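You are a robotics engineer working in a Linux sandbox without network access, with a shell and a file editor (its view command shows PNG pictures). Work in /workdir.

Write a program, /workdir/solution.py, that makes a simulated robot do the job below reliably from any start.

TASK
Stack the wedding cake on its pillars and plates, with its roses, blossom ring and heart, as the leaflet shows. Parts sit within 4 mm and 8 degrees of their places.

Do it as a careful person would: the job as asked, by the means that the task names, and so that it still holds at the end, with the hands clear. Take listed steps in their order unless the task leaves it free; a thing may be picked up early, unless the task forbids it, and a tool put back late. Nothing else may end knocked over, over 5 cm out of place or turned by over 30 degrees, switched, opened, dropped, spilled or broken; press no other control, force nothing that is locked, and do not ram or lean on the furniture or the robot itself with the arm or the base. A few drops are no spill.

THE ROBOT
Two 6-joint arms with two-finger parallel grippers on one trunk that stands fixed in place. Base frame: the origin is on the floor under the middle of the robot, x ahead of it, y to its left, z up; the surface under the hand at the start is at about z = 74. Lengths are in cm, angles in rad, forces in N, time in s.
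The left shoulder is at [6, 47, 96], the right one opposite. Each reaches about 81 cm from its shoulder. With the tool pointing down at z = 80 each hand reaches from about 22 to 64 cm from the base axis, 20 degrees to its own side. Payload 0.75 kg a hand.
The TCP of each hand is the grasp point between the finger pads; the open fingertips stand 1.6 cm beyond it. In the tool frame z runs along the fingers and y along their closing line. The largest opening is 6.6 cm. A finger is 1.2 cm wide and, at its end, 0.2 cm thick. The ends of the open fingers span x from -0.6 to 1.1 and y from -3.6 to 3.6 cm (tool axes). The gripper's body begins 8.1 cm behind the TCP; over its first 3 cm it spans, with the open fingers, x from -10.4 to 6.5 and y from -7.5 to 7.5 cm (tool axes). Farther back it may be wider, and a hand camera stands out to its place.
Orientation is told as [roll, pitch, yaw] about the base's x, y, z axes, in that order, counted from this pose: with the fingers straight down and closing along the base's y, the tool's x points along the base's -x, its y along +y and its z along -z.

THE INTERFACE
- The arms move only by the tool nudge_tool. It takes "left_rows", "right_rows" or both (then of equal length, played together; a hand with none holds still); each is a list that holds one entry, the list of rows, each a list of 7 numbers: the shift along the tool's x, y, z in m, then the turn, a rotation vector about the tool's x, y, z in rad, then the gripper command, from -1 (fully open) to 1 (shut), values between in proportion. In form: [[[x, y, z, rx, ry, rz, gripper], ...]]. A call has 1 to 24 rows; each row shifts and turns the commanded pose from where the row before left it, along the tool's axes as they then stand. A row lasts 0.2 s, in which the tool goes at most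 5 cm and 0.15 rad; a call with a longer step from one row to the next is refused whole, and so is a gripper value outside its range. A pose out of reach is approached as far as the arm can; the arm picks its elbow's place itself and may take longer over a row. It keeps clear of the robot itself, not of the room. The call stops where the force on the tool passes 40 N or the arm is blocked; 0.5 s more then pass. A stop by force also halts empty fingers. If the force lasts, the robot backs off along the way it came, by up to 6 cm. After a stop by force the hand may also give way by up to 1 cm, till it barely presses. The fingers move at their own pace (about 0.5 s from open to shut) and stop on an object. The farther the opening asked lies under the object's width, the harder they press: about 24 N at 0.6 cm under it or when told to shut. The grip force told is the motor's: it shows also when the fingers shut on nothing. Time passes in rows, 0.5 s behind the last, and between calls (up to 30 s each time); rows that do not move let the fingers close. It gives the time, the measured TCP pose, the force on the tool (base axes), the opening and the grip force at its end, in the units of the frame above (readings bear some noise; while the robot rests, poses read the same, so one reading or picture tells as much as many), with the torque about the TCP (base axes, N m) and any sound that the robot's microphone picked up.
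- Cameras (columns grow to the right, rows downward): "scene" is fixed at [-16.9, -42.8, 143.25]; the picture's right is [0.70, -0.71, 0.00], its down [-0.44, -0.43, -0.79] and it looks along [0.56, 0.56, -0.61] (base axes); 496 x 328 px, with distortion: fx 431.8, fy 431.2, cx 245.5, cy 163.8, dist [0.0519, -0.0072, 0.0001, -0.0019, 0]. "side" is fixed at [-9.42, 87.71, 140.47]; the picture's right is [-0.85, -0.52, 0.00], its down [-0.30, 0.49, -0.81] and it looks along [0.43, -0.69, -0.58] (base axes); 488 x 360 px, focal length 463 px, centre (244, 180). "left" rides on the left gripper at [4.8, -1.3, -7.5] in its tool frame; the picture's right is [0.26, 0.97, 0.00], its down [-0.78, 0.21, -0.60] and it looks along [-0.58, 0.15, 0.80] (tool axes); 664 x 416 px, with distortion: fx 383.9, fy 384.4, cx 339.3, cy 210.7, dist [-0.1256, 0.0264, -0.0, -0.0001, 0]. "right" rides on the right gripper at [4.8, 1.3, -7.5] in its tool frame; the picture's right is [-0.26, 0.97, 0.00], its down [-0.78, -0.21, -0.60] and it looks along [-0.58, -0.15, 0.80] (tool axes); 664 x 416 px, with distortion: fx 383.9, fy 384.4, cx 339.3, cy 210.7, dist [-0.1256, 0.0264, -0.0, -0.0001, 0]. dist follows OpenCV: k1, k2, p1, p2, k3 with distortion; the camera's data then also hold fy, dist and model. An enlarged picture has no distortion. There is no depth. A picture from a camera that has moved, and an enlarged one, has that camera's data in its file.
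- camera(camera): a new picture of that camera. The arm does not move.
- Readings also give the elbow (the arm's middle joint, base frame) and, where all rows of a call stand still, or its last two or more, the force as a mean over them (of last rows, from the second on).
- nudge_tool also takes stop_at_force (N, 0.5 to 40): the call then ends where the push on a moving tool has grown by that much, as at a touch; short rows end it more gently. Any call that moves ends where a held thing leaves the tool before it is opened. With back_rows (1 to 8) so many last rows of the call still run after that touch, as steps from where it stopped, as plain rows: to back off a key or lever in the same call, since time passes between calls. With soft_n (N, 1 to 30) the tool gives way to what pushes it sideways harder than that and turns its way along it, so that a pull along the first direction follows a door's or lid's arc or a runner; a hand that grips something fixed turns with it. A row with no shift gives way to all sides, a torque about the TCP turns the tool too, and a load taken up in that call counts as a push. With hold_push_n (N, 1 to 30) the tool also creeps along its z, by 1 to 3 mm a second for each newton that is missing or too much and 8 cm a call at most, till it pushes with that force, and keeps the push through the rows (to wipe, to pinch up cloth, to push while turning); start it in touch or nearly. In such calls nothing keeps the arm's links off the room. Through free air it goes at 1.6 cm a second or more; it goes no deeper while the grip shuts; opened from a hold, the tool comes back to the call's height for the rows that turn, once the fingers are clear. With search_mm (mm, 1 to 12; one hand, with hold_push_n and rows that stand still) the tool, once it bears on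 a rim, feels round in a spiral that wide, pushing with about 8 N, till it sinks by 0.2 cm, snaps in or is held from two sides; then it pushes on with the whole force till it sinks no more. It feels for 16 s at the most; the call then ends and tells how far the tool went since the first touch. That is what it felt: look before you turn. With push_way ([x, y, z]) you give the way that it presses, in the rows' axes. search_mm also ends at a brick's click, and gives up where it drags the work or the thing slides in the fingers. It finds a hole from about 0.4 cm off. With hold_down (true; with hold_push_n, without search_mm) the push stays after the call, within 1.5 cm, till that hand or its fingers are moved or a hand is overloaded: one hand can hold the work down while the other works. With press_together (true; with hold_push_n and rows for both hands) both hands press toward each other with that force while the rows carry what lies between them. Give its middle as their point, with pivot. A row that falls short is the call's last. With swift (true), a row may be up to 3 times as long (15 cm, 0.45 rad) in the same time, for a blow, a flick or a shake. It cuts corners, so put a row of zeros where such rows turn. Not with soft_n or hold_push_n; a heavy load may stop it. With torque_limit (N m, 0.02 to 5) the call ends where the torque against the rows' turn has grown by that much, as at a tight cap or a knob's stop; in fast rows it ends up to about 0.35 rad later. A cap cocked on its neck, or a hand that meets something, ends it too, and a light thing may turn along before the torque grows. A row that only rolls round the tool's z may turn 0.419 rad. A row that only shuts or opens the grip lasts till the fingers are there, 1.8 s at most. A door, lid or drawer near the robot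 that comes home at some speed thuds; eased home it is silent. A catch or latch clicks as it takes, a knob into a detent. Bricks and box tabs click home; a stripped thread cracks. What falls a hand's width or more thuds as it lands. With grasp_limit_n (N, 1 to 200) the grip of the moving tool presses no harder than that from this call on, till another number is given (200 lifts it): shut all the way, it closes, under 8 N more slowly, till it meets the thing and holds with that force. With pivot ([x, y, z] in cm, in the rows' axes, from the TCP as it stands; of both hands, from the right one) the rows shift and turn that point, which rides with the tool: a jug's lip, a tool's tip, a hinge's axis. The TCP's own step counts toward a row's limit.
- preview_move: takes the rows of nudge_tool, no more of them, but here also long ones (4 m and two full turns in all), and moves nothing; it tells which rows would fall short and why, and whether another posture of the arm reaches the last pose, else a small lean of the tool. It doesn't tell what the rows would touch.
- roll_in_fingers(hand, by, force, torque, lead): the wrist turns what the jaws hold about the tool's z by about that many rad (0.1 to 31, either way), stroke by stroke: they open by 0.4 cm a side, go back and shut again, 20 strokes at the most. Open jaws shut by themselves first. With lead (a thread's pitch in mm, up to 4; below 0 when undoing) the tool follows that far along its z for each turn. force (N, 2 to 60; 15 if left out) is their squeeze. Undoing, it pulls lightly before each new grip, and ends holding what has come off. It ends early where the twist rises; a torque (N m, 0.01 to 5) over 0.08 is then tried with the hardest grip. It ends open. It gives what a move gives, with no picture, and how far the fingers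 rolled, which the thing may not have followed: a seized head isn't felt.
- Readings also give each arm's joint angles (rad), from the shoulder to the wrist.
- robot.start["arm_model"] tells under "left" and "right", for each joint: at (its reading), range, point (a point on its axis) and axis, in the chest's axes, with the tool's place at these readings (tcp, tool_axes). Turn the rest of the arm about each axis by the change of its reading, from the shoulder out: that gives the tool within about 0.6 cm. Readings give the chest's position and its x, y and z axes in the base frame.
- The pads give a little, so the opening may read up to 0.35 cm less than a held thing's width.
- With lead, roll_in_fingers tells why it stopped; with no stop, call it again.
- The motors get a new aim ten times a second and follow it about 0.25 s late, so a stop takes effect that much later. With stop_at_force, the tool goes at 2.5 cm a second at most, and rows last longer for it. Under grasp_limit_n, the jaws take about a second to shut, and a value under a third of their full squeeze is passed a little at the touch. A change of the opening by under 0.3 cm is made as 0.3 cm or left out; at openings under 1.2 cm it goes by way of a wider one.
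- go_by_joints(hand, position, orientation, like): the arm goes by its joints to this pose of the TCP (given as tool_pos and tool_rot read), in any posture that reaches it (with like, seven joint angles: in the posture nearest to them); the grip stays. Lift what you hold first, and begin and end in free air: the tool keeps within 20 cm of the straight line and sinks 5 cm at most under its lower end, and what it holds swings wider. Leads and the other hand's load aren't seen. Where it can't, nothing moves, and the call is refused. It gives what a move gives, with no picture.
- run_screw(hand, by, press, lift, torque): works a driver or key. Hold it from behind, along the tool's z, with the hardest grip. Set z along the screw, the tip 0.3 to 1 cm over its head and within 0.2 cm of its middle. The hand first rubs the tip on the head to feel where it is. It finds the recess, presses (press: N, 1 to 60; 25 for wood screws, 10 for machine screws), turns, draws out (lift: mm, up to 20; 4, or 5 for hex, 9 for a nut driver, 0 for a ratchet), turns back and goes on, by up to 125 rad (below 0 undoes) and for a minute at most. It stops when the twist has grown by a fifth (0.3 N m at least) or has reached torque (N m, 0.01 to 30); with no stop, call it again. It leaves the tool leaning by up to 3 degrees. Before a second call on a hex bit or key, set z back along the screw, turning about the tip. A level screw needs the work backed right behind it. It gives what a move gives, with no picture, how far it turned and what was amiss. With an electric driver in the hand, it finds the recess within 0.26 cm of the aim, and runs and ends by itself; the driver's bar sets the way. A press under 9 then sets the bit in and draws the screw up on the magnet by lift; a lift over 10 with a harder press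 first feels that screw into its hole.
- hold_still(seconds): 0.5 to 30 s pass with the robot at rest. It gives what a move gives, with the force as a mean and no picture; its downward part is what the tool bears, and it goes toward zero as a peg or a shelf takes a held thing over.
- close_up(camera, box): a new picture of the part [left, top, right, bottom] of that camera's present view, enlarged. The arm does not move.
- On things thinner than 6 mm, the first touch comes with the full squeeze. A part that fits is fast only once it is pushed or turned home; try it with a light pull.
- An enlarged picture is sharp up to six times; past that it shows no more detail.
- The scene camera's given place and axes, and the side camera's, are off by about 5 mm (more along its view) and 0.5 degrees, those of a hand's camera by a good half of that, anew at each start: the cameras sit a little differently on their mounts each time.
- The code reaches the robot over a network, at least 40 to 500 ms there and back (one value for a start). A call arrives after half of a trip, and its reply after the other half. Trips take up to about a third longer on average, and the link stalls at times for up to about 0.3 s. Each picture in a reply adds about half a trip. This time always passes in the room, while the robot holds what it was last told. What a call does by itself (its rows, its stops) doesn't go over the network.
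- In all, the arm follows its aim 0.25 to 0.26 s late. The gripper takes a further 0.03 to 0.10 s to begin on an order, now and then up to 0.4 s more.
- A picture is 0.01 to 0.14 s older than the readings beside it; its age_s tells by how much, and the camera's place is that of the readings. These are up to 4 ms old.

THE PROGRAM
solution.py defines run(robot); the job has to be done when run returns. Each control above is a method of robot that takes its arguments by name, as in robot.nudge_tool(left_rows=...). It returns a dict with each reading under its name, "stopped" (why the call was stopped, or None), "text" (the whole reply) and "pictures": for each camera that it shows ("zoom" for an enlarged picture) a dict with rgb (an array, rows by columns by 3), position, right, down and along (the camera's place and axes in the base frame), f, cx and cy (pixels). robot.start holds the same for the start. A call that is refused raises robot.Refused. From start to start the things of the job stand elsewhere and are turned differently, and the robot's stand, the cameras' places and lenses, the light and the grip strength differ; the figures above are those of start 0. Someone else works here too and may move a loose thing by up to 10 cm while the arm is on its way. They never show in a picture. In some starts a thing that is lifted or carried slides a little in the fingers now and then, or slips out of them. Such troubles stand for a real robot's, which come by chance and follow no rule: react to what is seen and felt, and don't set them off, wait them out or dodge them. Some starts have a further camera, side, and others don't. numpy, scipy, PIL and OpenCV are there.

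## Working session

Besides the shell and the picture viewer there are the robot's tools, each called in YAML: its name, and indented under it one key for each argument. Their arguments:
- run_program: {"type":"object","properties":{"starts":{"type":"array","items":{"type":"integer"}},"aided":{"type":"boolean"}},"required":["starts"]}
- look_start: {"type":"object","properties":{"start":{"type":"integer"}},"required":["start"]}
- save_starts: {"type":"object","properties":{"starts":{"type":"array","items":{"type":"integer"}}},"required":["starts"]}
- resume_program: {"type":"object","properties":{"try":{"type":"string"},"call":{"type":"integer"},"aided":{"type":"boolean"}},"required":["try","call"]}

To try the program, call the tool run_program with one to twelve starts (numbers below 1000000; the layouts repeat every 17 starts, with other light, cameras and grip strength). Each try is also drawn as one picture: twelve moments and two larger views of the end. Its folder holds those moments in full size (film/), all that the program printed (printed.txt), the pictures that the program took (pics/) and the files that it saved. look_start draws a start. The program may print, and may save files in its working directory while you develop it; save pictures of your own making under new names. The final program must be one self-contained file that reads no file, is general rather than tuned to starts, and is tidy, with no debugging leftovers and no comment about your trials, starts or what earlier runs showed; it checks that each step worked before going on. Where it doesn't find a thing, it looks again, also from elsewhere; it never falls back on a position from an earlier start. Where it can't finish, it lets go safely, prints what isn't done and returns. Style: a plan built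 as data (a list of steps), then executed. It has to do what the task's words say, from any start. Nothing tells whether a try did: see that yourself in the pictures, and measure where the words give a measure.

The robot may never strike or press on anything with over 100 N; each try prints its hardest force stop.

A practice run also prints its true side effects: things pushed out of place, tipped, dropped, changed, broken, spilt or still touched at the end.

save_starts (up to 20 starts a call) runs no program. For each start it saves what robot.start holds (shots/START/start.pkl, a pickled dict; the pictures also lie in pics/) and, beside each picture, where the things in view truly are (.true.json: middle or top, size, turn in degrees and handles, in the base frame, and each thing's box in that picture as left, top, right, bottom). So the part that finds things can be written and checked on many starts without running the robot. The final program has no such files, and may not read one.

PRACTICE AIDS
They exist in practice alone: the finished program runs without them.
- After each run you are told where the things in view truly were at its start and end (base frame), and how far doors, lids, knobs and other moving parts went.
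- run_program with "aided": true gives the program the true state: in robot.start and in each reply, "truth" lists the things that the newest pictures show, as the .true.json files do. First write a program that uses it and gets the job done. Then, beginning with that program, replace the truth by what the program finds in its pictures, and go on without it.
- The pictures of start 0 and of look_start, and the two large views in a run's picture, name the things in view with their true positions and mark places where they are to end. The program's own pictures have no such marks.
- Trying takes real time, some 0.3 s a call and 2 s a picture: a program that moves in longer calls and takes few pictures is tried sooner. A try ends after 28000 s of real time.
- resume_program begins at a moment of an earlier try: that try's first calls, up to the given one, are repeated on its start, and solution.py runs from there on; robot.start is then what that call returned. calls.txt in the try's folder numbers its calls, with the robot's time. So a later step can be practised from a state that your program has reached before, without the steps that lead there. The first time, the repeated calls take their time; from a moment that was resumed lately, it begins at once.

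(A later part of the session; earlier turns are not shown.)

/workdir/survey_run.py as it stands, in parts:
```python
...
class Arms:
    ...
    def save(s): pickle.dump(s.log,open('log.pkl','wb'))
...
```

run_program:
  starts: [1096,1108,1109,1110,1111,1112,1113,1114,1115,1116,1117,1118]

```text
start 1096: the program ran to its end; ended at 1934 s after 809 calls; force stops 0; side effects: none; picture: runs/037_start1096/film.png
truly, at the start (base frame, cm): bottom cake tier middle [43.0, 0.0, 78.1], turned -90.0 degrees; pink sugar rose middle [38.8, 18.3, 76.4], turned -88.0 degrees; pink sugar rose middle [40.3, -16.2, 76.4], turned -87.0 degrees; pink sugar rose middle [38.7, 23.5, 76.4], turned -88.0 degrees; pink sugar rose middle [40.6, -21.4, 76.4], turned -87.0 degrees; red sugar rose middle [33.2, 18.1, 76.6], turned -88.0 degrees; long pillar middle [49.0, 18.7, 77.9], turned -88.0 degrees; long pillar middle [50.2, -14.0, 77.9], turned 12.0 degrees; long pillar middle [48.8, 23.9, 77.9], turned -88.0 degrees; long pillar middle [50.8, -20.8, 77.9], turned -87.0 degrees; large separator plate middle [38.8, -32.1, 76.5], turned -87.0 degrees; middle cake tier middle [52.2, 39.9, 78.0], turned -84.0 degrees; red sugar rose middle [34.7, -16.5, 76.6], turned -87.0 degrees; short pillar middle [45.4, 19.4, 77.1], turned -109.0 degrees; short pillar middle [44.1, -14.9, 77.1], turned 64.0 degrees; short pillar middle [57.1, 11.4, 76.3], turned 168.0 degrees
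truly, at the end (base frame, cm): bottom cake tier middle [43.0, 0.0, 78.1], turned -90.0 degrees; pink sugar rose middle [43.0, 7.2, 82.1], turned -88.0 degrees; pink sugar rose middle [43.0, -7.2, 82.1], turned -72.0 degrees; pink sugar rose middle [35.8, 0.0, 82.1], turned -117.0 degrees; pink sugar rose middle [50.2, 0.0, 82.1], turned -41.0 degrees; red sugar rose middle [43.0, -0.1, 82.9], turned -30.0 degrees; long pillar middle [46.8, 3.7, 83.6], turned -100.0 degrees; long pillar middle [39.3, 3.7, 83.6], turned 18.0 degrees; long pillar middle [39.4, -3.7, 83.6], turned -72.0 degrees; long pillar middle [46.8, -3.7, 83.6], turned -58.0 degrees; large separator plate middle [43.1, 0.0, 87.7], turned 0.0 degrees; middle cake tier middle [43.2, 0.0, 90.3], turned 0.0 degrees; red sugar rose middle [43.2, 0.0, 94.1], turned -28.0 degrees; short pillar middle [45.9, -2.7, 94.0], turned -50.0 degrees; short pillar middle [40.5, -2.7, 94.0], turned 40.0 degrees; short pillar middle [40.5, 2.7, 94.0], turned 152.0 degrees

start 1108: the program ran to its end; ended at 1946 s after 832 calls; force stops 0; side effects: none; picture: runs/037_start1108/film.png
truly, at the start (base frame, cm): bottom cake tier middle [34.7, 10.6, 78.1], turned -89.0 degrees; pink sugar rose middle [30.6, 26.3, 76.4], turned -90.0 degrees; pink sugar rose middle [30.6, -6.3, 76.4], turned -90.0 degrees; pink sugar rose middle [30.6, 31.5, 76.4], turned -90.0 degrees; pink sugar rose middle [30.6, -11.5, 76.4], turned -90.0 degrees; red sugar rose middle [25.0, 26.3, 76.6], turned -90.0 degrees; long pillar middle [40.8, 26.3, 77.9], turned -90.0 degrees; long pillar middle [42.6, -4.1, 77.9], turned 5.0 degrees; long pillar middle [48.6, 26.8, 74.9], turned -90.0 degrees; long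 pillar middle [40.8, -11.5, 77.9], turned -90.0 degrees; large separator plate middle [28.2, -22.1, 76.5], turned -90.0 degrees; middle cake tier middle [45.4, 47.9, 78.0], turned -129.0 degrees; red sugar rose middle [25.0, -6.3, 76.6], turned -90.0 degrees; short pillar middle [35.8, 26.3, 77.1], turned -90.0 degrees; short pillar middle [37.7, -6.2, 77.1], turned -163.0 degrees; short pillar middle [33.9, 35.6, 77.1], turned -16.0 degrees
truly, at the end (base frame, cm): bottom cake tier middle [34.7, 10.6, 78.1], turned -90.0 degrees; pink sugar rose middle [41.9, 10.7, 82.1], turned -105.0 degrees; pink sugar rose middle [27.6, 10.6, 82.1], turned -59.0 degrees; pink sugar rose middle [34.7, 17.8, 82.1], turned -105.0 degrees; pink sugar rose middle [34.8, 3.4, 82.1], turned -60.0 degrees; red sugar rose middle [34.7, 10.6, 94.1], turned -75.0 degrees; long pillar middle [38.4, 14.3, 83.6], turned -88.0 degrees; long pillar middle [38.4, 6.9, 83.6], turned 33.0 degrees; long pillar middle [31.0, 14.3, 83.6], turned 16.0 degrees; long pillar middle [31.1, 6.8, 83.6], turned -43.0 degrees; large separator plate middle [34.7, 10.6, 87.7], turned -180.0 degrees; middle cake tier middle [34.7, 10.6, 90.3], turned -179.0 degrees; red sugar rose middle [34.8, 10.6, 82.9], turned -121.0 degrees; short pillar middle [32.0, 13.3, 94.0], turned -30.0 degrees; short pillar middle [32.0, 7.9, 94.0], turned -134.0 degrees; short pillar middle [37.3, 13.3, 94.0], turned -16.0 degrees

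start 1109: the program ran to its end; ended at 1763 s after 803 calls; force stops 0; side effects: none; picture: runs/037_start1109/film.png
truly, at the start (base frame, cm): bottom cake tier middle [33.0, 10.0, 78.1], turned -90.0 degrees; pink sugar rose middle [28.9, 34.6, 76.4], turned -75.0 degrees; pink sugar rose middle [31.5, -4.6, 76.4], turned 9.0 degrees; pink sugar rose middle [35.0, 36.6, 76.4], turned 3.0 degrees; pink sugar rose middle [29.4, -11.6, 76.4], turned -97.0 degrees; red sugar rose middle [24.6, 26.3, 76.6], turned -89.0 degrees; long pillar middle [40.4, 26.7, 77.9], turned -89.0 degrees; long pillar middle [44.7, -2.2, 74.9], turned 164.0 degrees; long pillar middle [39.9, 34.8, 77.9], turned 63.0 degrees; long pillar middle [33.7, -9.3, 77.9], turned -120.0 degrees; large separator plate middle [25.7, -21.8, 76.5], turned -97.0 degrees; middle cake tier middle [38.4, 48.2, 78.0], turned 92.0 degrees; red sugar rose middle [24.5, -5.8, 76.6], turned -97.0 degrees; short pillar middle [43.8, 24.5, 77.1], turned -119.0 degrees; short pillar middle [36.9, -5.2, 77.1], turned 113.0 degrees; short pillar middle [35.2, 31.8, 77.1], turned -89.0 degrees
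truly, at the end (base frame, cm): bottom cake tier middle [33.0, 10.0, 78.1], turned -90.0 degrees; pink sugar rose middle [40.3, 10.0, 82.1], turned 52.0 degrees; pink sugar rose middle [33.0, 2.8, 82.1], turned 7.0 degrees; pink sugar rose middle [33.1, 17.2, 82.1], turned -43.0 degrees; pink sugar rose middle [25.8, 10.1, 82.1], turned -74.0 degrees; red sugar rose middle [33.0, 10.1, 94.1], turned -74.0 degrees; long pillar middle [36.7, 13.6, 83.6], turned -104.0 degrees; long pillar middle [29.3, 6.3, 83.6], turned 74.0 degrees; long pillar middle [29.3, 13.7, 83.6], turned 61.0 degrees; long pillar middle [36.7, 6.3, 83.6], turned -67.0 degrees; large separator plate middle [33.0, 10.0, 87.7], turned 180.0 degrees; middle cake tier middle [33.0, 10.1, 90.3], turned -1.0 degrees; red sugar rose middle [33.0, 9.9, 82.9], turned -112.0 degrees; short pillar middle [35.7, 12.7, 94.0], turned -135.0 degrees; short pillar middle [35.7, 7.3, 94.0], turned 102.0 degrees; short pillar middle [30.3, 12.8, 94.0], turned -119.0 degrees

start 1110: the program ran to its end; ended at 1847 s after 783 calls; force stops 0; side effects: none; picture: runs/037_start1110/film.png
truly, at the start (base frame, cm): bottom cake tier middle [33.0, 10.0, 78.1], turned -90.0 degrees; pink sugar rose middle [30.8, 28.8, 76.4], turned -95.0 degrees; pink sugar rose middle [30.6, -6.3, 76.4], turned -90.0 degrees; pink sugar rose middle [33.2, 33.7, 75.8], turned -172.0 degrees; pink sugar rose middle [30.6, -11.5, 76.4], turned -90.0 degrees; red sugar rose middle [25.2, 29.3, 76.6], turned -95.0 degrees; long pillar middle [41.0, 28.0, 77.9], turned -95.0 degrees; long pillar middle [39.1, -4.3, 77.9], turned -169.0 degrees; long pillar middle [41.4, 33.2, 77.9], turned -95.0 degrees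; long pillar middle [39.6, -12.6, 77.9], turned 16.0 degrees; large separator plate middle [28.2, -22.1, 76.5], turned -90.0 degrees; middle cake tier middle [41.0, 45.5, 78.0], turned 174.0 degrees; red sugar rose middle [25.0, -6.3, 76.6], turned -90.0 degrees; short pillar middle [34.6, 26.8, 77.1], turned 98.0 degrees; short pillar middle [49.0, -4.7, 74.9], turned 139.0 degrees; short pillar middle [36.4, 33.6, 77.1], turned -95.0 degrees
truly, at the end (base frame, cm): bottom cake tier middle [33.0, 10.0, 78.1], turned -90.0 degrees; pink sugar rose middle [40.2, 10.1, 82.1], turned -125.0 degrees; pink sugar rose middle [25.8, 10.0, 82.1], turned -90.0 degrees; pink sugar rose middle [33.0, 17.2, 82.1], turned 78.0 degrees; pink sugar rose middle [33.0, 2.9, 82.1], turned -73.0 degrees; red sugar rose middle [33.0, 9.9, 94.1], turned -81.0 degrees; long pillar middle [36.7, 13.8, 83.6], turned -109.0 degrees; long pillar middle [36.8, 6.3, 83.6], turned -140.0 degrees; long pillar middle [29.3, 13.7, 83.6], turned -93.0 degrees; long pillar middle [29.3, 6.3, 83.6], turned 1.0 degrees; large separator plate middle [33.0, 10.0, 87.7], turned -180.0 degrees; middle cake tier middle [32.9, 9.9, 90.3], turned 90.0 degrees; red sugar rose middle [33.0, 10.0, 82.9], turned -106.0 degrees; short pillar middle [35.6, 7.2, 94.0], turned 145.0 degrees; short pillar middle [30.2, 12.6, 94.0], turned -116.0 degrees; short pillar middle [35.6, 12.7, 94.0], turned -94.0 degrees

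start 1111: the program ran to its end; ended at 1928 s after 782 calls; force stops 0; side effects: none; picture: runs/037_start1111/film.png
truly, at the start (base frame, cm): bottom cake tier middle [31.3, 10.5, 78.1], turned -90.0 degrees; pink sugar rose middle [30.6, 26.3, 76.4], turned -90.0 degrees; pink sugar rose middle [30.6, -6.3, 76.4], turned -90.0 degrees; pink sugar rose middle [28.9, 33.1, 76.4], turned 176.0 degrees; pink sugar rose middle [30.6, -11.5, 76.4], turned -90.0 degrees; red sugar rose middle [25.0, 26.3, 76.6], turned -90.0 degrees; long pillar middle [40.8, 26.3, 77.9], turned -90.0 degrees; long pillar middle [40.8, -6.3, 77.9], turned -90.0 degrees; long pillar middle [45.3, 26.8, 77.9], turned 35.0 degrees; long pillar middle [40.8, -11.5, 77.9], turned -90.0 degrees; large separator plate middle [28.2, -22.1, 76.5], turned -90.0 degrees; middle cake tier middle [44.5, 44.6, 78.0], turned -44.0 degrees; red sugar rose middle [25.0, -6.3, 76.6], turned -90.0 degrees; short pillar middle [37.4, 33.1, 77.1], turned 123.0 degrees; short pillar middle [35.8, -6.3, 77.1], turned -90.0 degrees; short pillar middle [33.6, 32.7, 77.1], turned 139.0 degrees
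truly, at the end (base frame, cm): bottom cake tier middle [31.3, 10.6, 78.1], turned -90.0 degrees; pink sugar rose middle [38.5, 10.6, 82.1], turned -74.0 degrees; pink sugar rose middle [24.0, 10.5, 82.1], turned -46.0 degrees; pink sugar rose middle [31.3, 17.7, 82.1], turned 149.0 degrees; pink sugar rose middle [31.3, 3.4, 82.1], turned -71.0 degrees; red sugar rose middle [31.3, 10.6, 94.1], turned -75.0 degrees; long pillar middle [34.9, 14.3, 83.6], turned -106.0 degrees; long pillar middle [35.0, 6.9, 83.6], turned -61.0 degrees; long pillar middle [27.6, 14.3, 83.6], turned 35.0 degrees; long pillar middle [27.6, 6.8, 83.6], turned -76.0 degrees; large separator plate middle [31.3, 10.6, 87.7], turned 180.0 degrees; middle cake tier middle [31.3, 10.5, 90.3], turned -91.0 degrees; red sugar rose middle [31.2, 10.6, 82.9], turned -105.0 degrees; short pillar middle [34.1, 13.2, 94.0], turned 108.0 degrees; short pillar middle [34.0, 7.8, 94.0], turned -103.0 degrees; short pillar middle [28.7, 13.3, 94.0], turned 172.0 degrees

start 1112: the program ran to its end; ended at 1665 s after 759 calls; force stops 0; side effects: none; picture: runs/037_start1112/film.png
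truly, at the start (base frame, cm): bottom cake tier middle [34.3, 5.0, 78.1], turned -90.0 degrees; pink sugar rose middle [36.1, 31.0, 76.4], turned 172.0 degrees; pink sugar rose middle [40.7, -9.2, 76.4], turned 6.0 degrees; pink sugar rose middle [30.6, 26.5, 76.4], turned -90.0 degrees; pink sugar rose middle [30.6, -16.5, 76.4], turned -90.0 degrees; red sugar rose middle [26.2, 20.0, 76.6], turned -106.0 degrees; long pillar middle [43.4, 21.4, 77.9], turned 127.0 degrees; long pillar middle [45.2, -9.5, 77.9], turned 163.0 degrees; long pillar middle [40.7, 29.5, 77.9], turned 179.0 degrees; long pillar middle [40.8, -16.5, 77.9], turned -90.0 degrees; large separator plate middle [28.2, -27.1, 76.5], turned -90.0 degrees; middle cake tier middle [41.6, 45.3, 78.0], turned -62.0 degrees; red sugar rose middle [25.0, -11.3, 76.6], turned -90.0 degrees; short pillar middle [35.8, 21.3, 77.1], turned -90.0 degrees; short pillar middle [35.8, -11.3, 77.1], turned -90.0 degrees; short pillar middle [34.4, 25.2, 77.1], turned -106.0 degrees
truly, at the end (base frame, cm): bottom cake tier middle [34.3, 5.0, 78.1], turned -90.0 degrees; pink sugar rose middle [34.3, 12.2, 82.1], turned 143.0 degrees; pink sugar rose middle [34.2, -2.2, 82.1], turned 7.0 degrees; pink sugar rose middle [41.5, 5.1, 82.1], turned -109.0 degrees; red sugar rose middle [34.3, 5.1, 94.1], turned -75.0 degrees; long pillar middle [38.0, 8.7, 83.6], turned 112.0 degrees; long pillar middle [38.0, 1.3, 83.6], turned 175.0 degrees; long pillar middle [30.6, 8.7, 83.6], turned 177.0 degrees; long pillar middle [30.6, 1.3, 83.6], turned -45.0 degrees; large separator plate middle [34.3, 5.0, 87.7], turned 91.0 degrees; middle cake tier middle [34.3, 5.1, 90.3], turned -89.0 degrees; red sugar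 rose middle [34.3, 5.0, 82.9], turned -89.0 degrees; short pillar middle [37.0, 7.8, 94.0], turned -58.0 degrees; short pillar middle [31.7, 2.3, 94.0], turned -76.0 degrees; short pillar middle [31.6, 7.7, 94.0], turned -61.0 degrees; short pillar middle [37.1, 2.4, 94.0], turned -150.0 degrees

start 1113: the program ran to its end; ended at 1742 s after 808 calls; force stops 0; side effects: none; picture: runs/037_start1113/film.png
truly, at the start (base frame, cm): bottom cake tier middle [43.0, 0.0, 78.1], turned -90.0 degrees; pink sugar rose middle [38.8, 18.3, 76.4], turned -88.0 degrees; pink sugar rose middle [40.3, -16.2, 76.4], turned -87.0 degrees; pink sugar rose middle [38.7, 23.5, 76.4], turned -88.0 degrees; pink sugar rose middle [40.6, -21.4, 76.4], turned -87.0 degrees; red sugar rose middle [33.3, 18.1, 76.6], turned -88.0 degrees; long pillar middle [49.0, 18.6, 77.9], turned -88.0 degrees; long pillar middle [50.2, -14.0, 77.9], turned 12.0 degrees; long pillar middle [48.8, 23.8, 77.9], turned -88.0 degrees; long pillar middle [50.8, -20.9, 77.9], turned -87.0 degrees; large separator plate middle [38.8, -32.1, 76.5], turned -87.0 degrees; middle cake tier middle [52.3, 39.9, 78.0], turned -84.0 degrees; red sugar rose middle [34.7, -16.5, 76.6], turned -87.0 degrees; short pillar middle [45.4, 19.4, 77.1], turned -109.0 degrees; short pillar middle [44.1, -14.9, 77.1], turned 64.0 degrees; short pillar middle [57.1, 11.4, 76.3], turned 168.0 degrees
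truly, at the end (base frame, cm): bottom cake tier middle [43.0, 0.0, 78.1], turned -90.0 degrees; pink sugar rose middle [43.0, 7.2, 82.1], turned -103.0 degrees; pink sugar rose middle [50.2, 0.0, 82.1], turned -26.0 degrees; pink sugar rose middle [35.9, 0.0, 82.1], turned -132.0 degrees; pink sugar rose middle [43.0, -7.2, 82.1], turned -69.0 degrees; red sugar rose middle [43.0, 0.0, 82.9], turned -104.0 degrees; long pillar middle [46.8, 3.7, 83.6], turned -101.0 degrees; long pillar middle [39.3, 3.7, 83.6], turned 27.0 degrees; long pillar middle [39.3, -3.7, 83.6], turned -69.0 degrees; long pillar middle [46.7, -3.8, 83.6], turned -48.0 degrees; large separator plate middle [43.1, 0.0, 87.7], turned 0.0 degrees; middle cake tier middle [43.2, -0.1, 90.3], turned -1.0 degrees; red sugar rose middle [43.2, -0.1, 94.1], turned -25.0 degrees; short pillar middle [45.9, -2.8, 94.0], turned -48.0 degrees; short pillar middle [46.0, 2.6, 94.0], turned 48.0 degrees; short pillar middle [40.5, 2.7, 94.0], turned 139.0 degrees

start 1114: the program ran to its end; ended at 1689 s after 807 calls; force stops 0; side effects: none; picture: runs/037_start1114/film.png
truly, at the start (base frame, cm): bottom cake tier middle [38.0, 15.0, 78.1], turned -90.0 degrees; pink sugar rose middle [35.6, 31.3, 76.4], turned -90.0 degrees; pink sugar rose middle [35.4, -1.3, 76.4], turned -89.0 degrees; pink sugar rose middle [35.6, 36.5, 76.4], turned -90.0 degrees; pink sugar rose middle [35.5, -6.5, 76.4], turned -89.0 degrees; red sugar rose middle [30.0, 31.3, 76.6], turned -90.0 degrees; long pillar middle [51.5, 31.0, 77.1], turned 55.0 degrees; long pillar middle [49.7, -0.3, 77.9], turned -173.0 degrees; long pillar middle [45.8, 36.5, 77.9], turned -90.0 degrees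; long pillar middle [45.7, -6.4, 77.9], turned -89.0 degrees; large separator plate middle [33.2, -17.2, 76.5], turned -89.0 degrees; middle cake tier middle [47.8, 53.1, 78.0], turned 118.0 degrees; red sugar rose middle [29.8, -1.4, 76.6], turned -89.0 degrees; short pillar middle [41.8, 26.6, 75.6], turned 179.0 degrees; short pillar middle [40.6, -1.3, 77.1], turned -89.0 degrees; short pillar middle [40.8, 36.5, 77.1], turned -90.0 degrees
truly, at the end (base frame, cm): bottom cake tier middle [38.0, 15.0, 78.1], turned -90.0 degrees; pink sugar rose middle [38.0, 22.2, 82.1], turned -89.0 degrees; pink sugar rose middle [30.8, 15.0, 82.1], turned -59.0 degrees; pink sugar rose middle [45.2, 15.0, 82.1], turned -121.0 degrees; pink sugar rose middle [38.0, 7.8, 82.1], turned -52.0 degrees; red sugar rose middle [38.1, 15.0, 94.1], turned -110.0 degrees; long pillar middle [41.7, 11.3, 83.6], turned 57.0 degrees; long pillar middle [41.8, 18.7, 83.6], turned 170.0 degrees; long pillar middle [34.3, 18.7, 83.6], turned -117.0 degrees; long pillar middle [34.3, 11.3, 83.6], turned -45.0 degrees; large separator plate middle [38.0, 14.9, 87.7], turned -91.0 degrees; middle cake tier middle [38.1, 15.0, 90.3], turned 89.0 degrees; red sugar rose middle [38.0, 15.0, 82.9], turned -118.0 degrees; short pillar middle [35.4, 17.8, 94.0], turned 90.0 degrees; short pillar middle [35.3, 12.3, 94.0], turned -88.0 degrees; short pillar middle [40.8, 17.6, 94.0], turned -108.0 degrees

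start 1115: the program ran to its end; ended at 1799 s after 801 calls; force stops 0; side effects: none; picture: runs/037_start1115/film.png
truly, at the start (base frame, cm): bottom cake tier middle [40.6, 5.2, 78.1], turned -86.0 degrees; pink sugar rose middle [35.0, 22.4, 76.4], turned -90.0 degrees; pink sugar rose middle [35.6, -11.3, 76.4], turned -90.0 degrees; pink sugar rose middle [35.0, 27.6, 76.4], turned -90.0 degrees; pink sugar rose middle [33.3, -16.0, 75.8], turned 50.0 degrees; red sugar rose middle [40.2, 23.6, 76.6], turned -112.0 degrees; long pillar middle [45.2, 22.5, 77.9], turned -90.0 degrees; long pillar middle [45.8, -11.3, 77.9], turned -90.0 degrees; long pillar middle [45.2, 27.7, 77.9], turned -90.0 degrees; long pillar middle [45.8, -16.5, 77.9], turned -90.0 degrees; large separator plate middle [33.2, -27.1, 76.5], turned -90.0 degrees; middle cake tier middle [51.4, 43.9, 77.8], turned 138.0 degrees; red sugar rose middle [30.0, -11.3, 76.6], turned -90.0 degrees; short pillar middle [39.1, 34.1, 77.1], turned 111.0 degrees; short pillar middle [50.0, -10.8, 77.1], turned 54.0 degrees; short pillar middle [38.7, 40.3, 77.1], turned -150.0 degrees
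truly, at the end (base frame, cm): bottom cake tier middle [40.6, 5.2, 78.1], turned -86.0 degrees; pink sugar rose middle [47.8, 5.7, 82.1], turned -106.0 degrees; pink sugar rose middle [41.1, -2.0, 82.1], turned -74.0 degrees; pink sugar rose middle [40.0, 12.3, 82.1], turned -104.0 degrees; pink sugar rose middle [33.4, 4.7, 82.1], turned -54.0 degrees; red sugar rose middle [40.7, 5.1, 94.1], turned -157.0 degrees; long pillar middle [36.6, 8.6, 83.6], turned -89.0 degrees; long pillar middle [37.2, 1.2, 83.6], turned -59.0 degrees; long pillar middle [44.0, 9.2, 83.6], turned -90.0 degrees; long pillar middle [44.6, 1.8, 83.6], turned -31.0 degrees; large separator plate middle [40.7, 5.2, 87.7], turned 94.0 degrees; middle cake tier middle [40.7, 5.1, 90.3], turned -176.0 degrees; red sugar rose middle [40.5, 5.2, 82.9], turned -16.0 degrees; short pillar middle [43.7, 2.6, 94.0], turned 35.0 degrees; short pillar middle [38.3, 2.3, 94.0], turned 71.0 degrees; short pillar middle [37.9, 7.7, 94.0], turned 166.0 degrees

start 1116: the program ran to its end; ended at 1553 s after 772 calls; force stops 0; side effects: none; picture: runs/037_start1116/film.png
truly, at the start (base frame, cm): bottom cake tier middle [46.4, 5.6, 78.1], turned -92.0 degrees; pink sugar rose middle [46.2, 22.2, 76.4], turned -61.0 degrees; pink sugar rose middle [45.6, -11.3, 76.4], turned -90.0 degrees; pink sugar rose middle [44.9, 27.6, 76.4], turned -91.0 degrees; pink sugar rose middle [45.6, -16.5, 76.4], turned -90.0 degrees; red sugar rose middle [39.2, 22.5, 76.6], turned -91.0 degrees; long pillar middle [56.2, 23.0, 77.9], turned 165.0 degrees; long pillar middle [60.3, -10.1, 77.9], turned 106.0 degrees; long pillar middle [55.1, 27.3, 77.9], turned -91.0 degrees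; long pillar middle [57.1, -13.6, 77.9], turned -104.0 degrees; large separator plate middle [43.2, -27.1, 76.5], turned -90.0 degrees; middle cake tier middle [59.6, 42.0, 78.0], turned 147.0 degrees; red sugar rose middle [40.0, -11.3, 76.6], turned -90.0 degrees; short pillar middle [51.0, 30.3, 77.1], turned -19.0 degrees; short pillar middle [50.8, -11.3, 77.1], turned -90.0 degrees; short pillar middle [61.7, 19.4, 76.3], turned 176.0 degrees
truly, at the end (base frame, cm): bottom cake tier middle [46.4, 5.6, 78.1], turned -92.0 degrees; pink sugar rose middle [46.6, 12.7, 82.1], turned -75.0 degrees; pink sugar rose middle [46.1, -1.6, 82.1], turned -61.0 degrees; pink sugar rose middle [53.5, 5.3, 82.1], turned -136.0 degrees; pink sugar rose middle [39.2, 5.8, 82.1], turned -90.0 degrees; red sugar rose middle [46.5, 5.5, 94.1], turned -121.0 degrees; long pillar middle [42.8, 9.4, 83.6], turned 135.0 degrees; long pillar middle [50.0, 1.7, 83.6], turned 121.0 degrees; long pillar middle [50.2, 9.2, 83.6], turned -106.0 degrees; long pillar middle [42.5, 2.0, 83.6], turned -74.0 degrees; large separator plate middle [46.4, 5.5, 87.7], turned -92.0 degrees; middle cake tier middle [46.5, 5.5, 90.3], turned -2.0 degrees; red sugar rose middle [46.4, 5.5, 82.9], turned -15.0 degrees; short pillar middle [49.1, 2.8, 94.0], turned 25.0 degrees; short pillar middle [43.7, 2.9, 94.0], turned -67.0 degrees; short pillar middle [49.3, 8.2, 94.0], turned -164.0 degrees

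start 1117: the program ran to its end; ended at 1988 s after 836 calls; force stops 0; side effects: none; picture: runs/037_start1117/film.png
truly, at the start (base frame, cm): bottom cake tier middle [33.0, 20.0, 78.1], turned -90.0 degrees; pink sugar rose middle [33.3, 36.2, 76.4], turned 155.0 degrees; pink sugar rose middle [30.6, 3.7, 76.4], turned -90.0 degrees; pink sugar rose middle [28.7, 41.3, 76.4], turned -87.0 degrees; pink sugar rose middle [30.6, -1.5, 76.4], turned -90.0 degrees; red sugar rose middle [23.4, 35.9, 76.6], turned -87.0 degrees; long pillar middle [39.2, 36.6, 77.9], turned -87.0 degrees; long pillar middle [42.6, 5.5, 77.9], turned 61.0 degrees; long pillar middle [38.9, 41.8, 77.9], turned -87.0 degrees; long pillar middle [40.8, -1.5, 77.9], turned -90.0 degrees; large separator plate middle [28.2, -12.1, 76.5], turned -90.0 degrees; middle cake tier middle [41.0, 60.9, 77.9], turned -70.0 degrees; red sugar rose middle [25.0, 3.7, 76.6], turned -90.0 degrees; short pillar middle [46.7, 34.2, 74.9], turned -122.0 degrees; short pillar middle [38.2, 4.5, 77.1], turned 129.0 degrees; short pillar middle [33.9, 41.6, 77.1], turned -87.0 degrees
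truly, at the end (base frame, cm): bottom cake tier middle [33.0, 20.0, 78.1], turned -90.0 degrees; pink sugar rose middle [33.0, 12.8, 82.1], turned 124.0 degrees; pink sugar rose middle [33.0, 27.2, 82.1], turned -52.0 degrees; pink sugar rose middle [40.2, 20.0, 82.1], turned -131.0 degrees; pink sugar rose middle [25.8, 20.0, 82.1], turned -38.0 degrees; red sugar rose middle [33.1, 20.0, 82.9], turned -93.0 degrees; long pillar middle [36.7, 16.3, 83.6], turned -117.0 degrees; long pillar middle [29.3, 23.7, 83.6], turned 31.0 degrees; long pillar middle [36.8, 23.7, 83.6], turned -104.0 degrees; long pillar middle [29.3, 16.3, 83.6], turned -103.0 degrees; large separator plate middle [33.1, 20.0, 87.7], turned -90.0 degrees; middle cake tier middle [33.1, 20.0, 90.3], turned 91.0 degrees; red sugar rose middle [33.1, 20.0, 94.1], turned -89.0 degrees; short pillar middle [30.5, 17.2, 94.0], turned -32.0 degrees; short pillar middle [35.8, 22.7, 94.0], turned 174.0 degrees; short pillar middle [30.4, 22.6, 94.0], turned -167.0 degrees

start 1118: the program ran to its end; ended at 1855 s after 773 calls; force stops 0; side effects: none; picture: runs/037_start1118/film.png
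truly, at the start (base frame, cm): bottom cake tier middle [38.0, 5.0, 78.1], turned -90.0 degrees; pink sugar rose middle [40.8, 22.6, 76.4], turned 138.0 degrees; pink sugar rose middle [35.6, -11.3, 76.4], turned -90.0 degrees; pink sugar rose middle [34.5, 26.5, 76.4], turned -91.0 degrees; pink sugar rose middle [35.6, -16.5, 76.4], turned -90.0 degrees; red sugar rose middle [28.8, 21.4, 76.6], turned -91.0 degrees; long pillar middle [43.4, 29.2, 77.9], turned -173.0 degrees; long pillar middle [53.6, -11.6, 74.9], turned -89.0 degrees; long pillar middle [44.9, 33.0, 77.9], turned 4.0 degrees; long pillar middle [45.0, -17.7, 77.9], turned 73.0 degrees; large separator plate middle [33.2, -27.1, 76.5], turned -90.0 degrees; middle cake tier middle [46.4, 43.7, 78.0], turned -57.0 degrees; red sugar rose middle [30.0, -11.3, 76.6], turned -90.0 degrees; short pillar middle [48.6, 19.5, 77.1], turned 72.0 degrees; short pillar middle [40.8, -11.3, 77.1], turned -90.0 degrees; short pillar middle [39.6, 29.3, 77.1], turned 91.0 degrees
truly, at the end (base frame, cm): bottom cake tier middle [38.0, 5.0, 78.1], turned -90.0 degrees; pink sugar rose middle [38.0, 12.2, 82.1], turned 122.0 degrees; pink sugar rose middle [30.8, 5.0, 82.1], turned -59.0 degrees; pink sugar rose middle [45.2, 5.0, 82.1], turned -62.0 degrees; pink sugar rose middle [38.0, -2.2, 82.1], turned -74.0 degrees; red sugar rose middle [38.1, 5.1, 94.1], turned -136.0 degrees; long pillar middle [41.7, 8.7, 83.6], turned -175.0 degrees; long pillar middle [41.7, 1.3, 83.6], turned -119.0 degrees; long pillar middle [34.3, 1.3, 83.6], turned 3.0 degrees; long pillar middle [34.3, 8.7, 83.6], turned 72.0 degrees; large separator plate middle [38.0, 5.0, 87.7], turned 0.0 degrees; middle cake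 tier middle [38.1, 5.1, 90.3], turned -91.0 degrees; red sugar rose middle [38.0, 5.0, 82.9], turned -105.0 degrees; short pillar middle [40.8, 7.8, 94.0], turned 46.0 degrees; short pillar middle [35.3, 2.4, 94.0], turned -73.0 degrees; short pillar middle [35.4, 7.9, 94.0], turned 138.0 degrees
```

```bash
cd /workdir; cmp solution.py runs/037_start1118/solution.py && echo same; wc -c runs/037_*/printed.txt; grep -c hold_still runs/037_*/calls.txt; python t84.py 037; cat t84.py
```

```text
same
0 runs/037_start1096/printed.txt
0 runs/037_start1108/printed.txt
0 runs/037_start1109/printed.txt
0 runs/037_start1110/printed.txt
0 runs/037_start1111/printed.txt
0 runs/037_start1112/printed.txt
0 runs/037_start1113/printed.txt
0 runs/037_start1114/printed.txt
0 runs/037_start1115/printed.txt
0 runs/037_start1116/printed.txt
0 runs/037_start1117/printed.txt
0 runs/037_start1118/printed.txt
0 total
runs/037_start1096/calls.txt:0
runs/037_start1108/calls.txt:0
runs/037_start1109/calls.txt:0
runs/037_start1110/calls.txt:0
runs/037_start1111/calls.txt:0
runs/037_start1112/calls.txt:0
runs/037_start1113/calls.txt:0
runs/037_start1114/calls.txt:1
runs/037_start1115/calls.txt:0
runs/037_start1116/calls.txt:0
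runs/037_start1117/calls.txt:1
runs/037_start1118/calls.txt:0
import sys,glob,os,cv2,numpy as np
from PIL import Image
ims=[]
for path in sorted(glob.glob('runs/%s_start*'%sys.argv[1])):
    F=sorted((f for f in os.listdir(path+'/pics') if f.endswith('_zoom.png')),key=lambda f:int(f.split('_')[0]))
    for f in F[-2:]:
        im=cv2.resize(np.array(Image.open(path+'/pics/'+f).convert('RGB')),(365,228),interpolation=cv2.INTER_AREA)
        ims.append(cv2.putText(im,path.split('start')[1],(4,18),0,0.6,(255,0,0),2))
while len(ims)%4: ims.append(ims[0]*0)
Image.fromarray(np.vstack([np.hstack(ims[k:k+4]) for k in range(0,len(ims),4)])).save('view/a.png')
```

View /workdir/view/a.png

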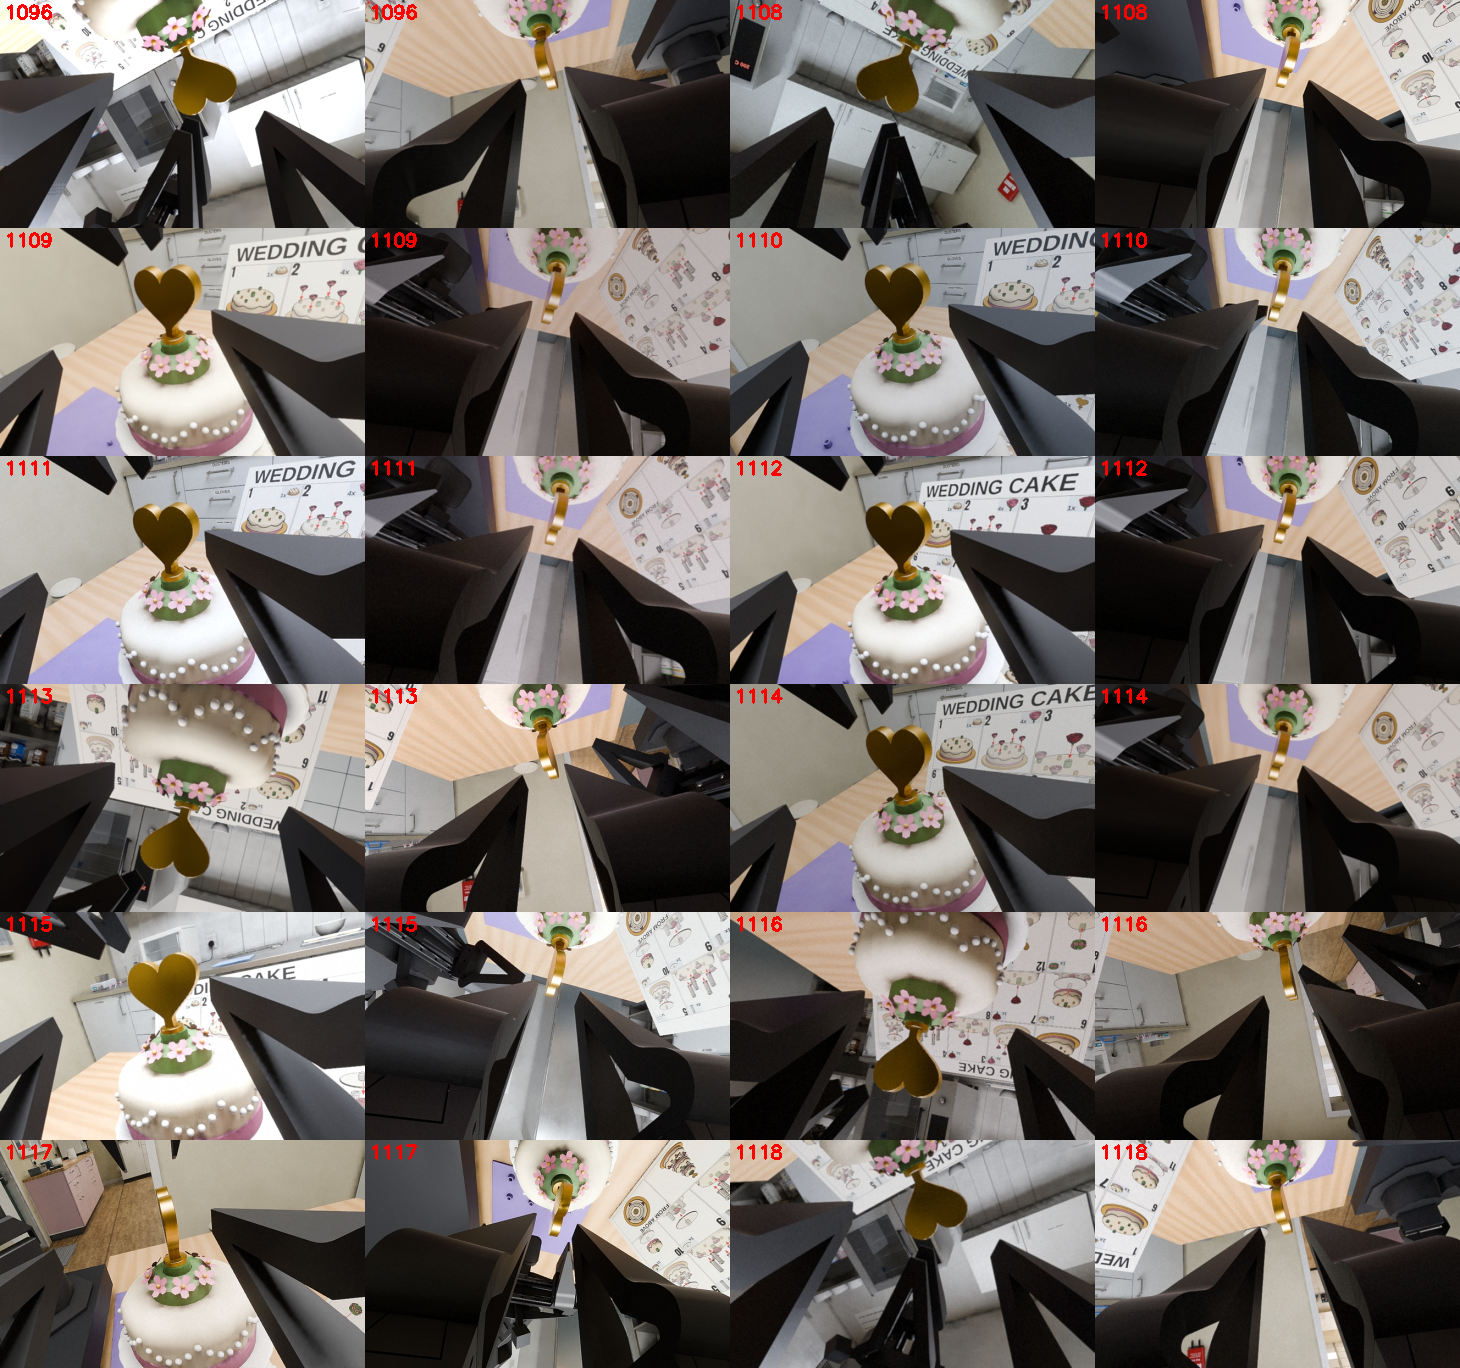

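View /workdir/runs/037_start1112/film.png

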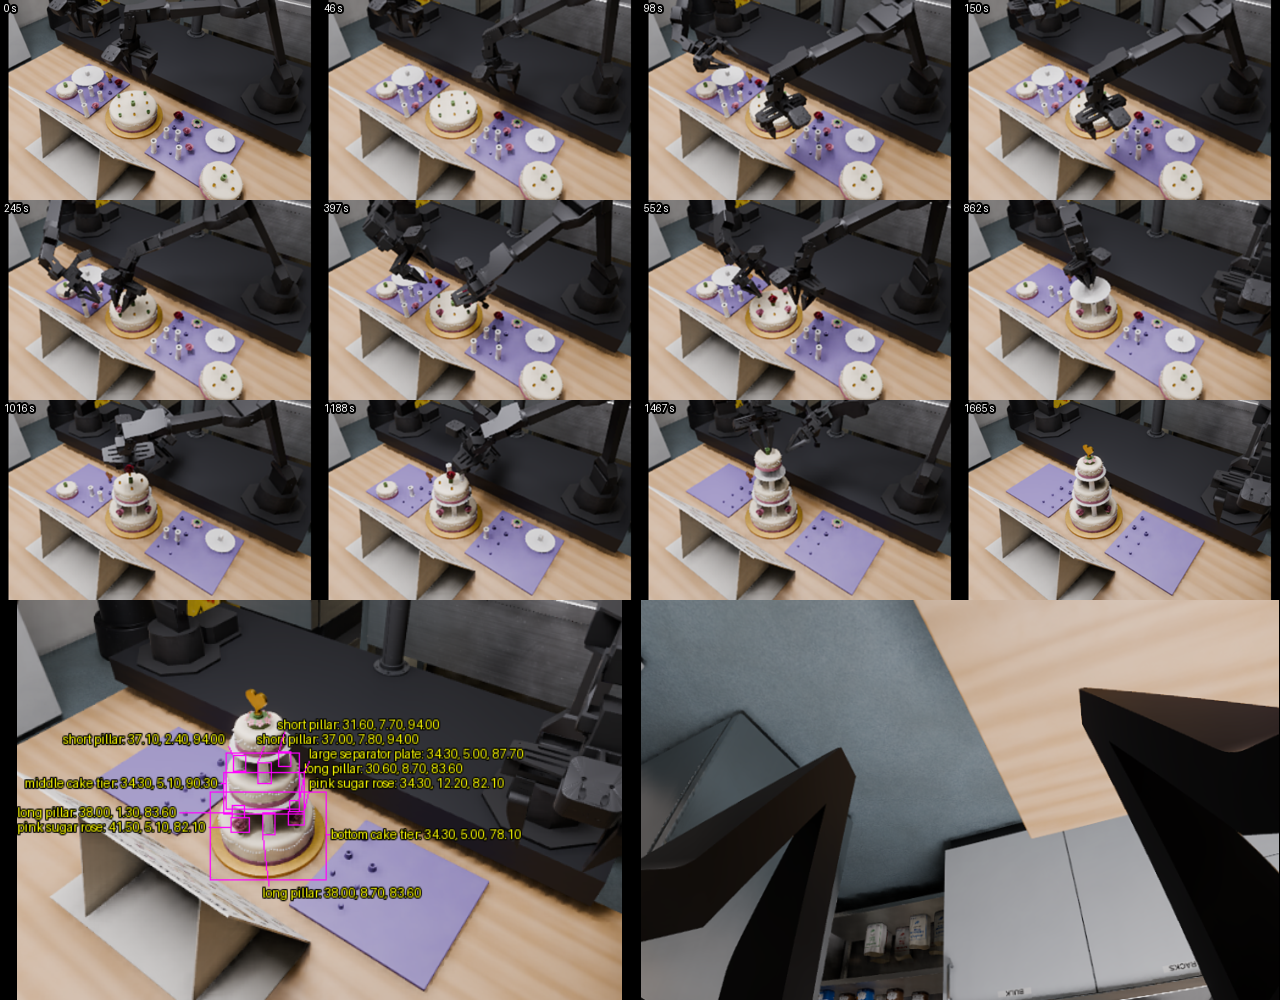

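```bash
cd /workdir; for s in 1114 1117; do grep -B3 -A2 hold_still runs/037_start$s/calls.txt | cut -c1-230; echo; done; grep -n -A22 "def send" src/f_arm.py; cat > t115.py <<'EOF'
import os,cv2,numpy as np,json
from PIL import Image
path='runs/037_start1112/pics/'
F=sorted((f for f in os.listdir(path) if f.endswith('_zoom.png')),key=lambda f:int(f.split('_')[0]))
print(len(F),os.listdir(path)[:4])
ims=[cv2.putText(cv2.resize(np.array(Image.open(path+f).convert('RGB')),(266,166),interpolation=cv2.INTER_AREA),f[:4],(4,16),0,0.5,(255,0,0),2) for f in F[-130::4][:30]]
Image.fromarray(np.vstack([np.hstack(ims[k:k+5]) for k in range(0,30,5)])).save('view/a.png')
EOF
python t115.py
```

```text
653 1360.1 s nudge_tool
654 1362.4 s nudge_tool
655 1365.5 s nudge_tool
656 1367.0 s hold_still
657 1368.7 s nudge_tool
658 1374.1 s nudge_tool

408 987.7 s nudge_tool
409 990.3 s nudge_tool
410 995.0 s nudge_tool
411 996.8 s hold_still
412 1000.0 s nudge_tool
413 1001.6 s nudge_tool

84:    def send(self, rows, **options):
85-        rows = np.array(rows, float).tolist()
86-        for start in range(0, len(rows), 24):
87-            reply = self.robot.nudge_tool(**{self.hand + "_rows": [rows[start:start + 24]]}, **options)
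88-            self.read(reply)
89-            self.other.read(reply)
90-            short = next((text for name, text in reply.items() if "out of reach" in name), None)
91-            if reply["stopped"]:
92-                self.command = self.q
93-                self.read(self.robot.hold_still(seconds=1.0))
94-            elif short:
95-                self.command = self.q + self.bias
96-            if self.held and self.opening < EMPTY:
97-                self.command = self.q if start + 24 < len(rows) else self.command
98-                part, self.held = self.held, None
99-                raise Lost(part, carry(self.tool(), PAD))
100-            if reply["stopped"]:
101-                raise Trouble(f"the {self.hand} arm was stopped ({reply['stopped']})")
102-            if short:
103-                raise Balked(f"the {self.hand} arm fell short ({short})")
104-
105-    def follow(self, path, learn=0.0):
106-        """Passes through these joint readings, a row each, and learns this share of what it misses at the end."""
242 ['408_zoom.png', '366_zoom.png', '272_zoom.png', '404_zoom.png']
```

View /workdir/view/a.png

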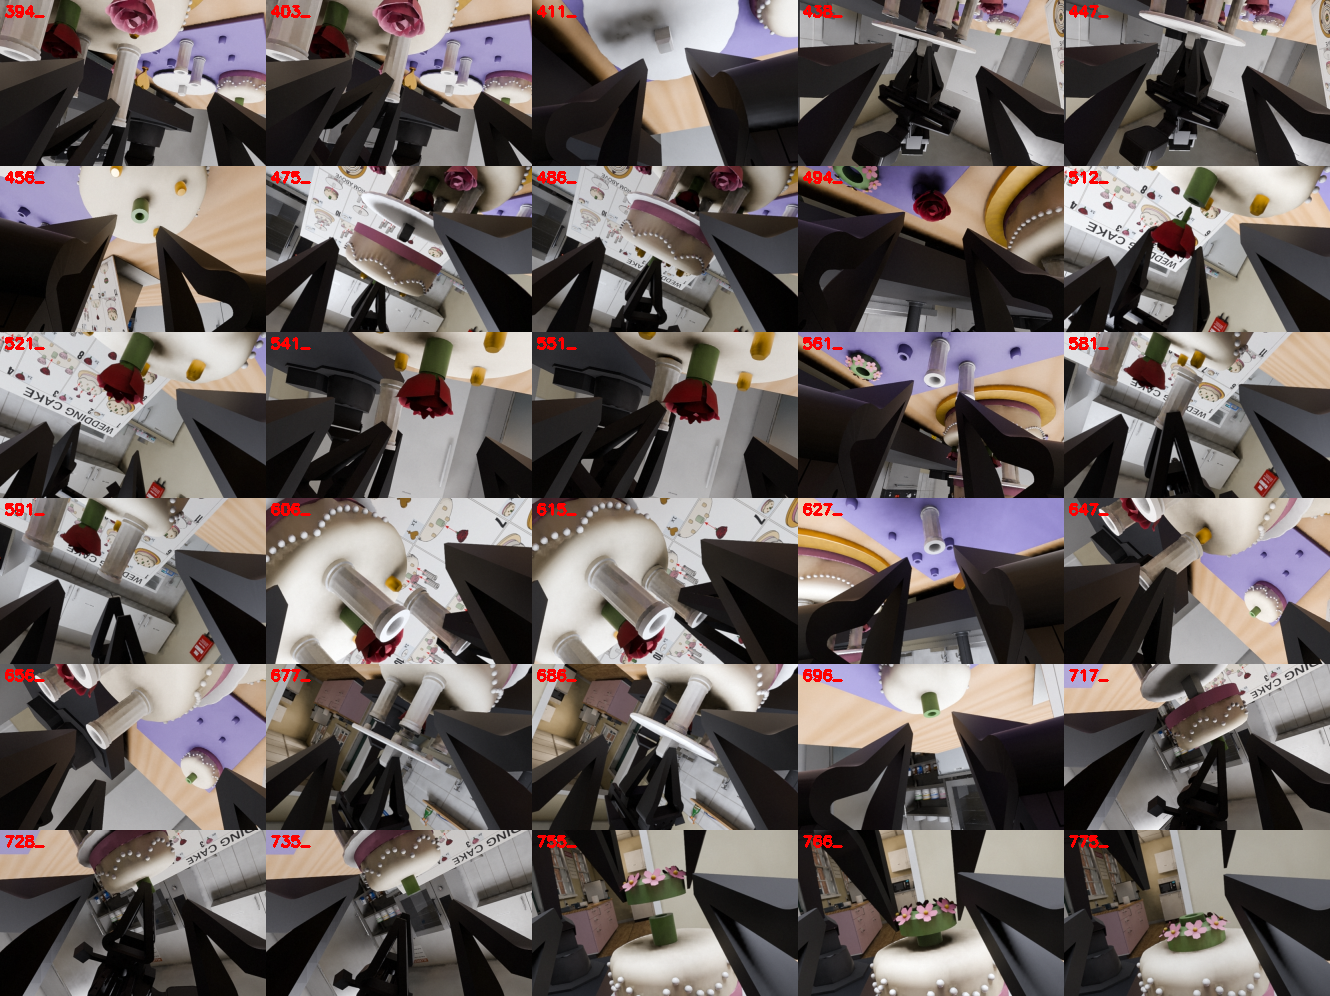

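```bash
cd /workdir; cat > t116.py <<'EOF'
import os,cv2,numpy as np
from PIL import Image
def pics(run):
    path='runs/%s/'%run;F=sorted((f for f in os.listdir(path+'pics') if f.endswith('_zoom.png')),key=lambda f:int(f.split('_')[0]))
    calls=[int(l.split()[0]) for l in open(path+'calls.txt') if 'close_up' in l];return path+'pics/',list(zip(calls,F))
def im(p,f,t): return cv2.putText(cv2.resize(np.array(Image.open(p+f).convert('RGB')),(332,208),interpolation=cv2.INTER_AREA),t,(4,16),0,0.5,(255,0,0),2)
rows=[]
p,P=pics('037_start1112');k=[f for _,f in P].index('486_zoom.png');rows.append([im(p,f,'1112 '+f[:3]) for c,f in (P[k-4],P[k-2],P[k],P[k+2])])
for run,c0 in (('037_start1114',656),('037_start1117',411)):
    p,P=pics(run);k=max(i for i,(c,f) in enumerate(P) if c<c0)
    sel=[P[k]]+P[k+1:k+8]
    r=[im(p,f,run[-4:]+' call %d'%c) for c,f in sel];rows+=[r[:4],r[4:]]
Image.fromarray(np.vstack([np.hstack(r) for r in rows])).save('view/a.png')
EOF
python t116.py; sed -n '645,660p' runs/037_start1114/calls.txt | tr '\n' ';'; echo; sed -n '400,415p' runs/037_start1117/calls.txt | tr '\n' ';'
```

```text
645 1339.9 s close_up;646 1345.7 s nudge_tool;647 1350.6 s nudge_tool;648 1350.6 s close_up;649 1352.4 s nudge_tool;650 1354.6 s nudge_tool;651 1356.8 s nudge_tool;652 1358.8 s nudge_tool;653 1360.1 s nudge_tool;654 1362.4 s nudge_tool;655 1365.5 s nudge_tool;656 1367.0 s hold_still;657 1368.7 s nudge_tool;658 1374.1 s nudge_tool;659 1375.1 s nudge_tool;660 1376.5 s nudge_tool;
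400 966.1 s close_up;401 973.1 s nudge_tool;402 976.6 s nudge_tool;403 977.0 s close_up;404 979.0 s nudge_tool;405 981.3 s nudge_tool;406 983.7 s nudge_tool;407 986.2 s nudge_tool;408 987.7 s nudge_tool;409 990.3 s nudge_tool;410 995.0 s nudge_tool;411 996.8 s hold_still;412 1000.0 s nudge_tool;413 1001.6 s nudge_tool;414 1007.2 s nudge_tool;415 1008.8 s nudge_tool;
```

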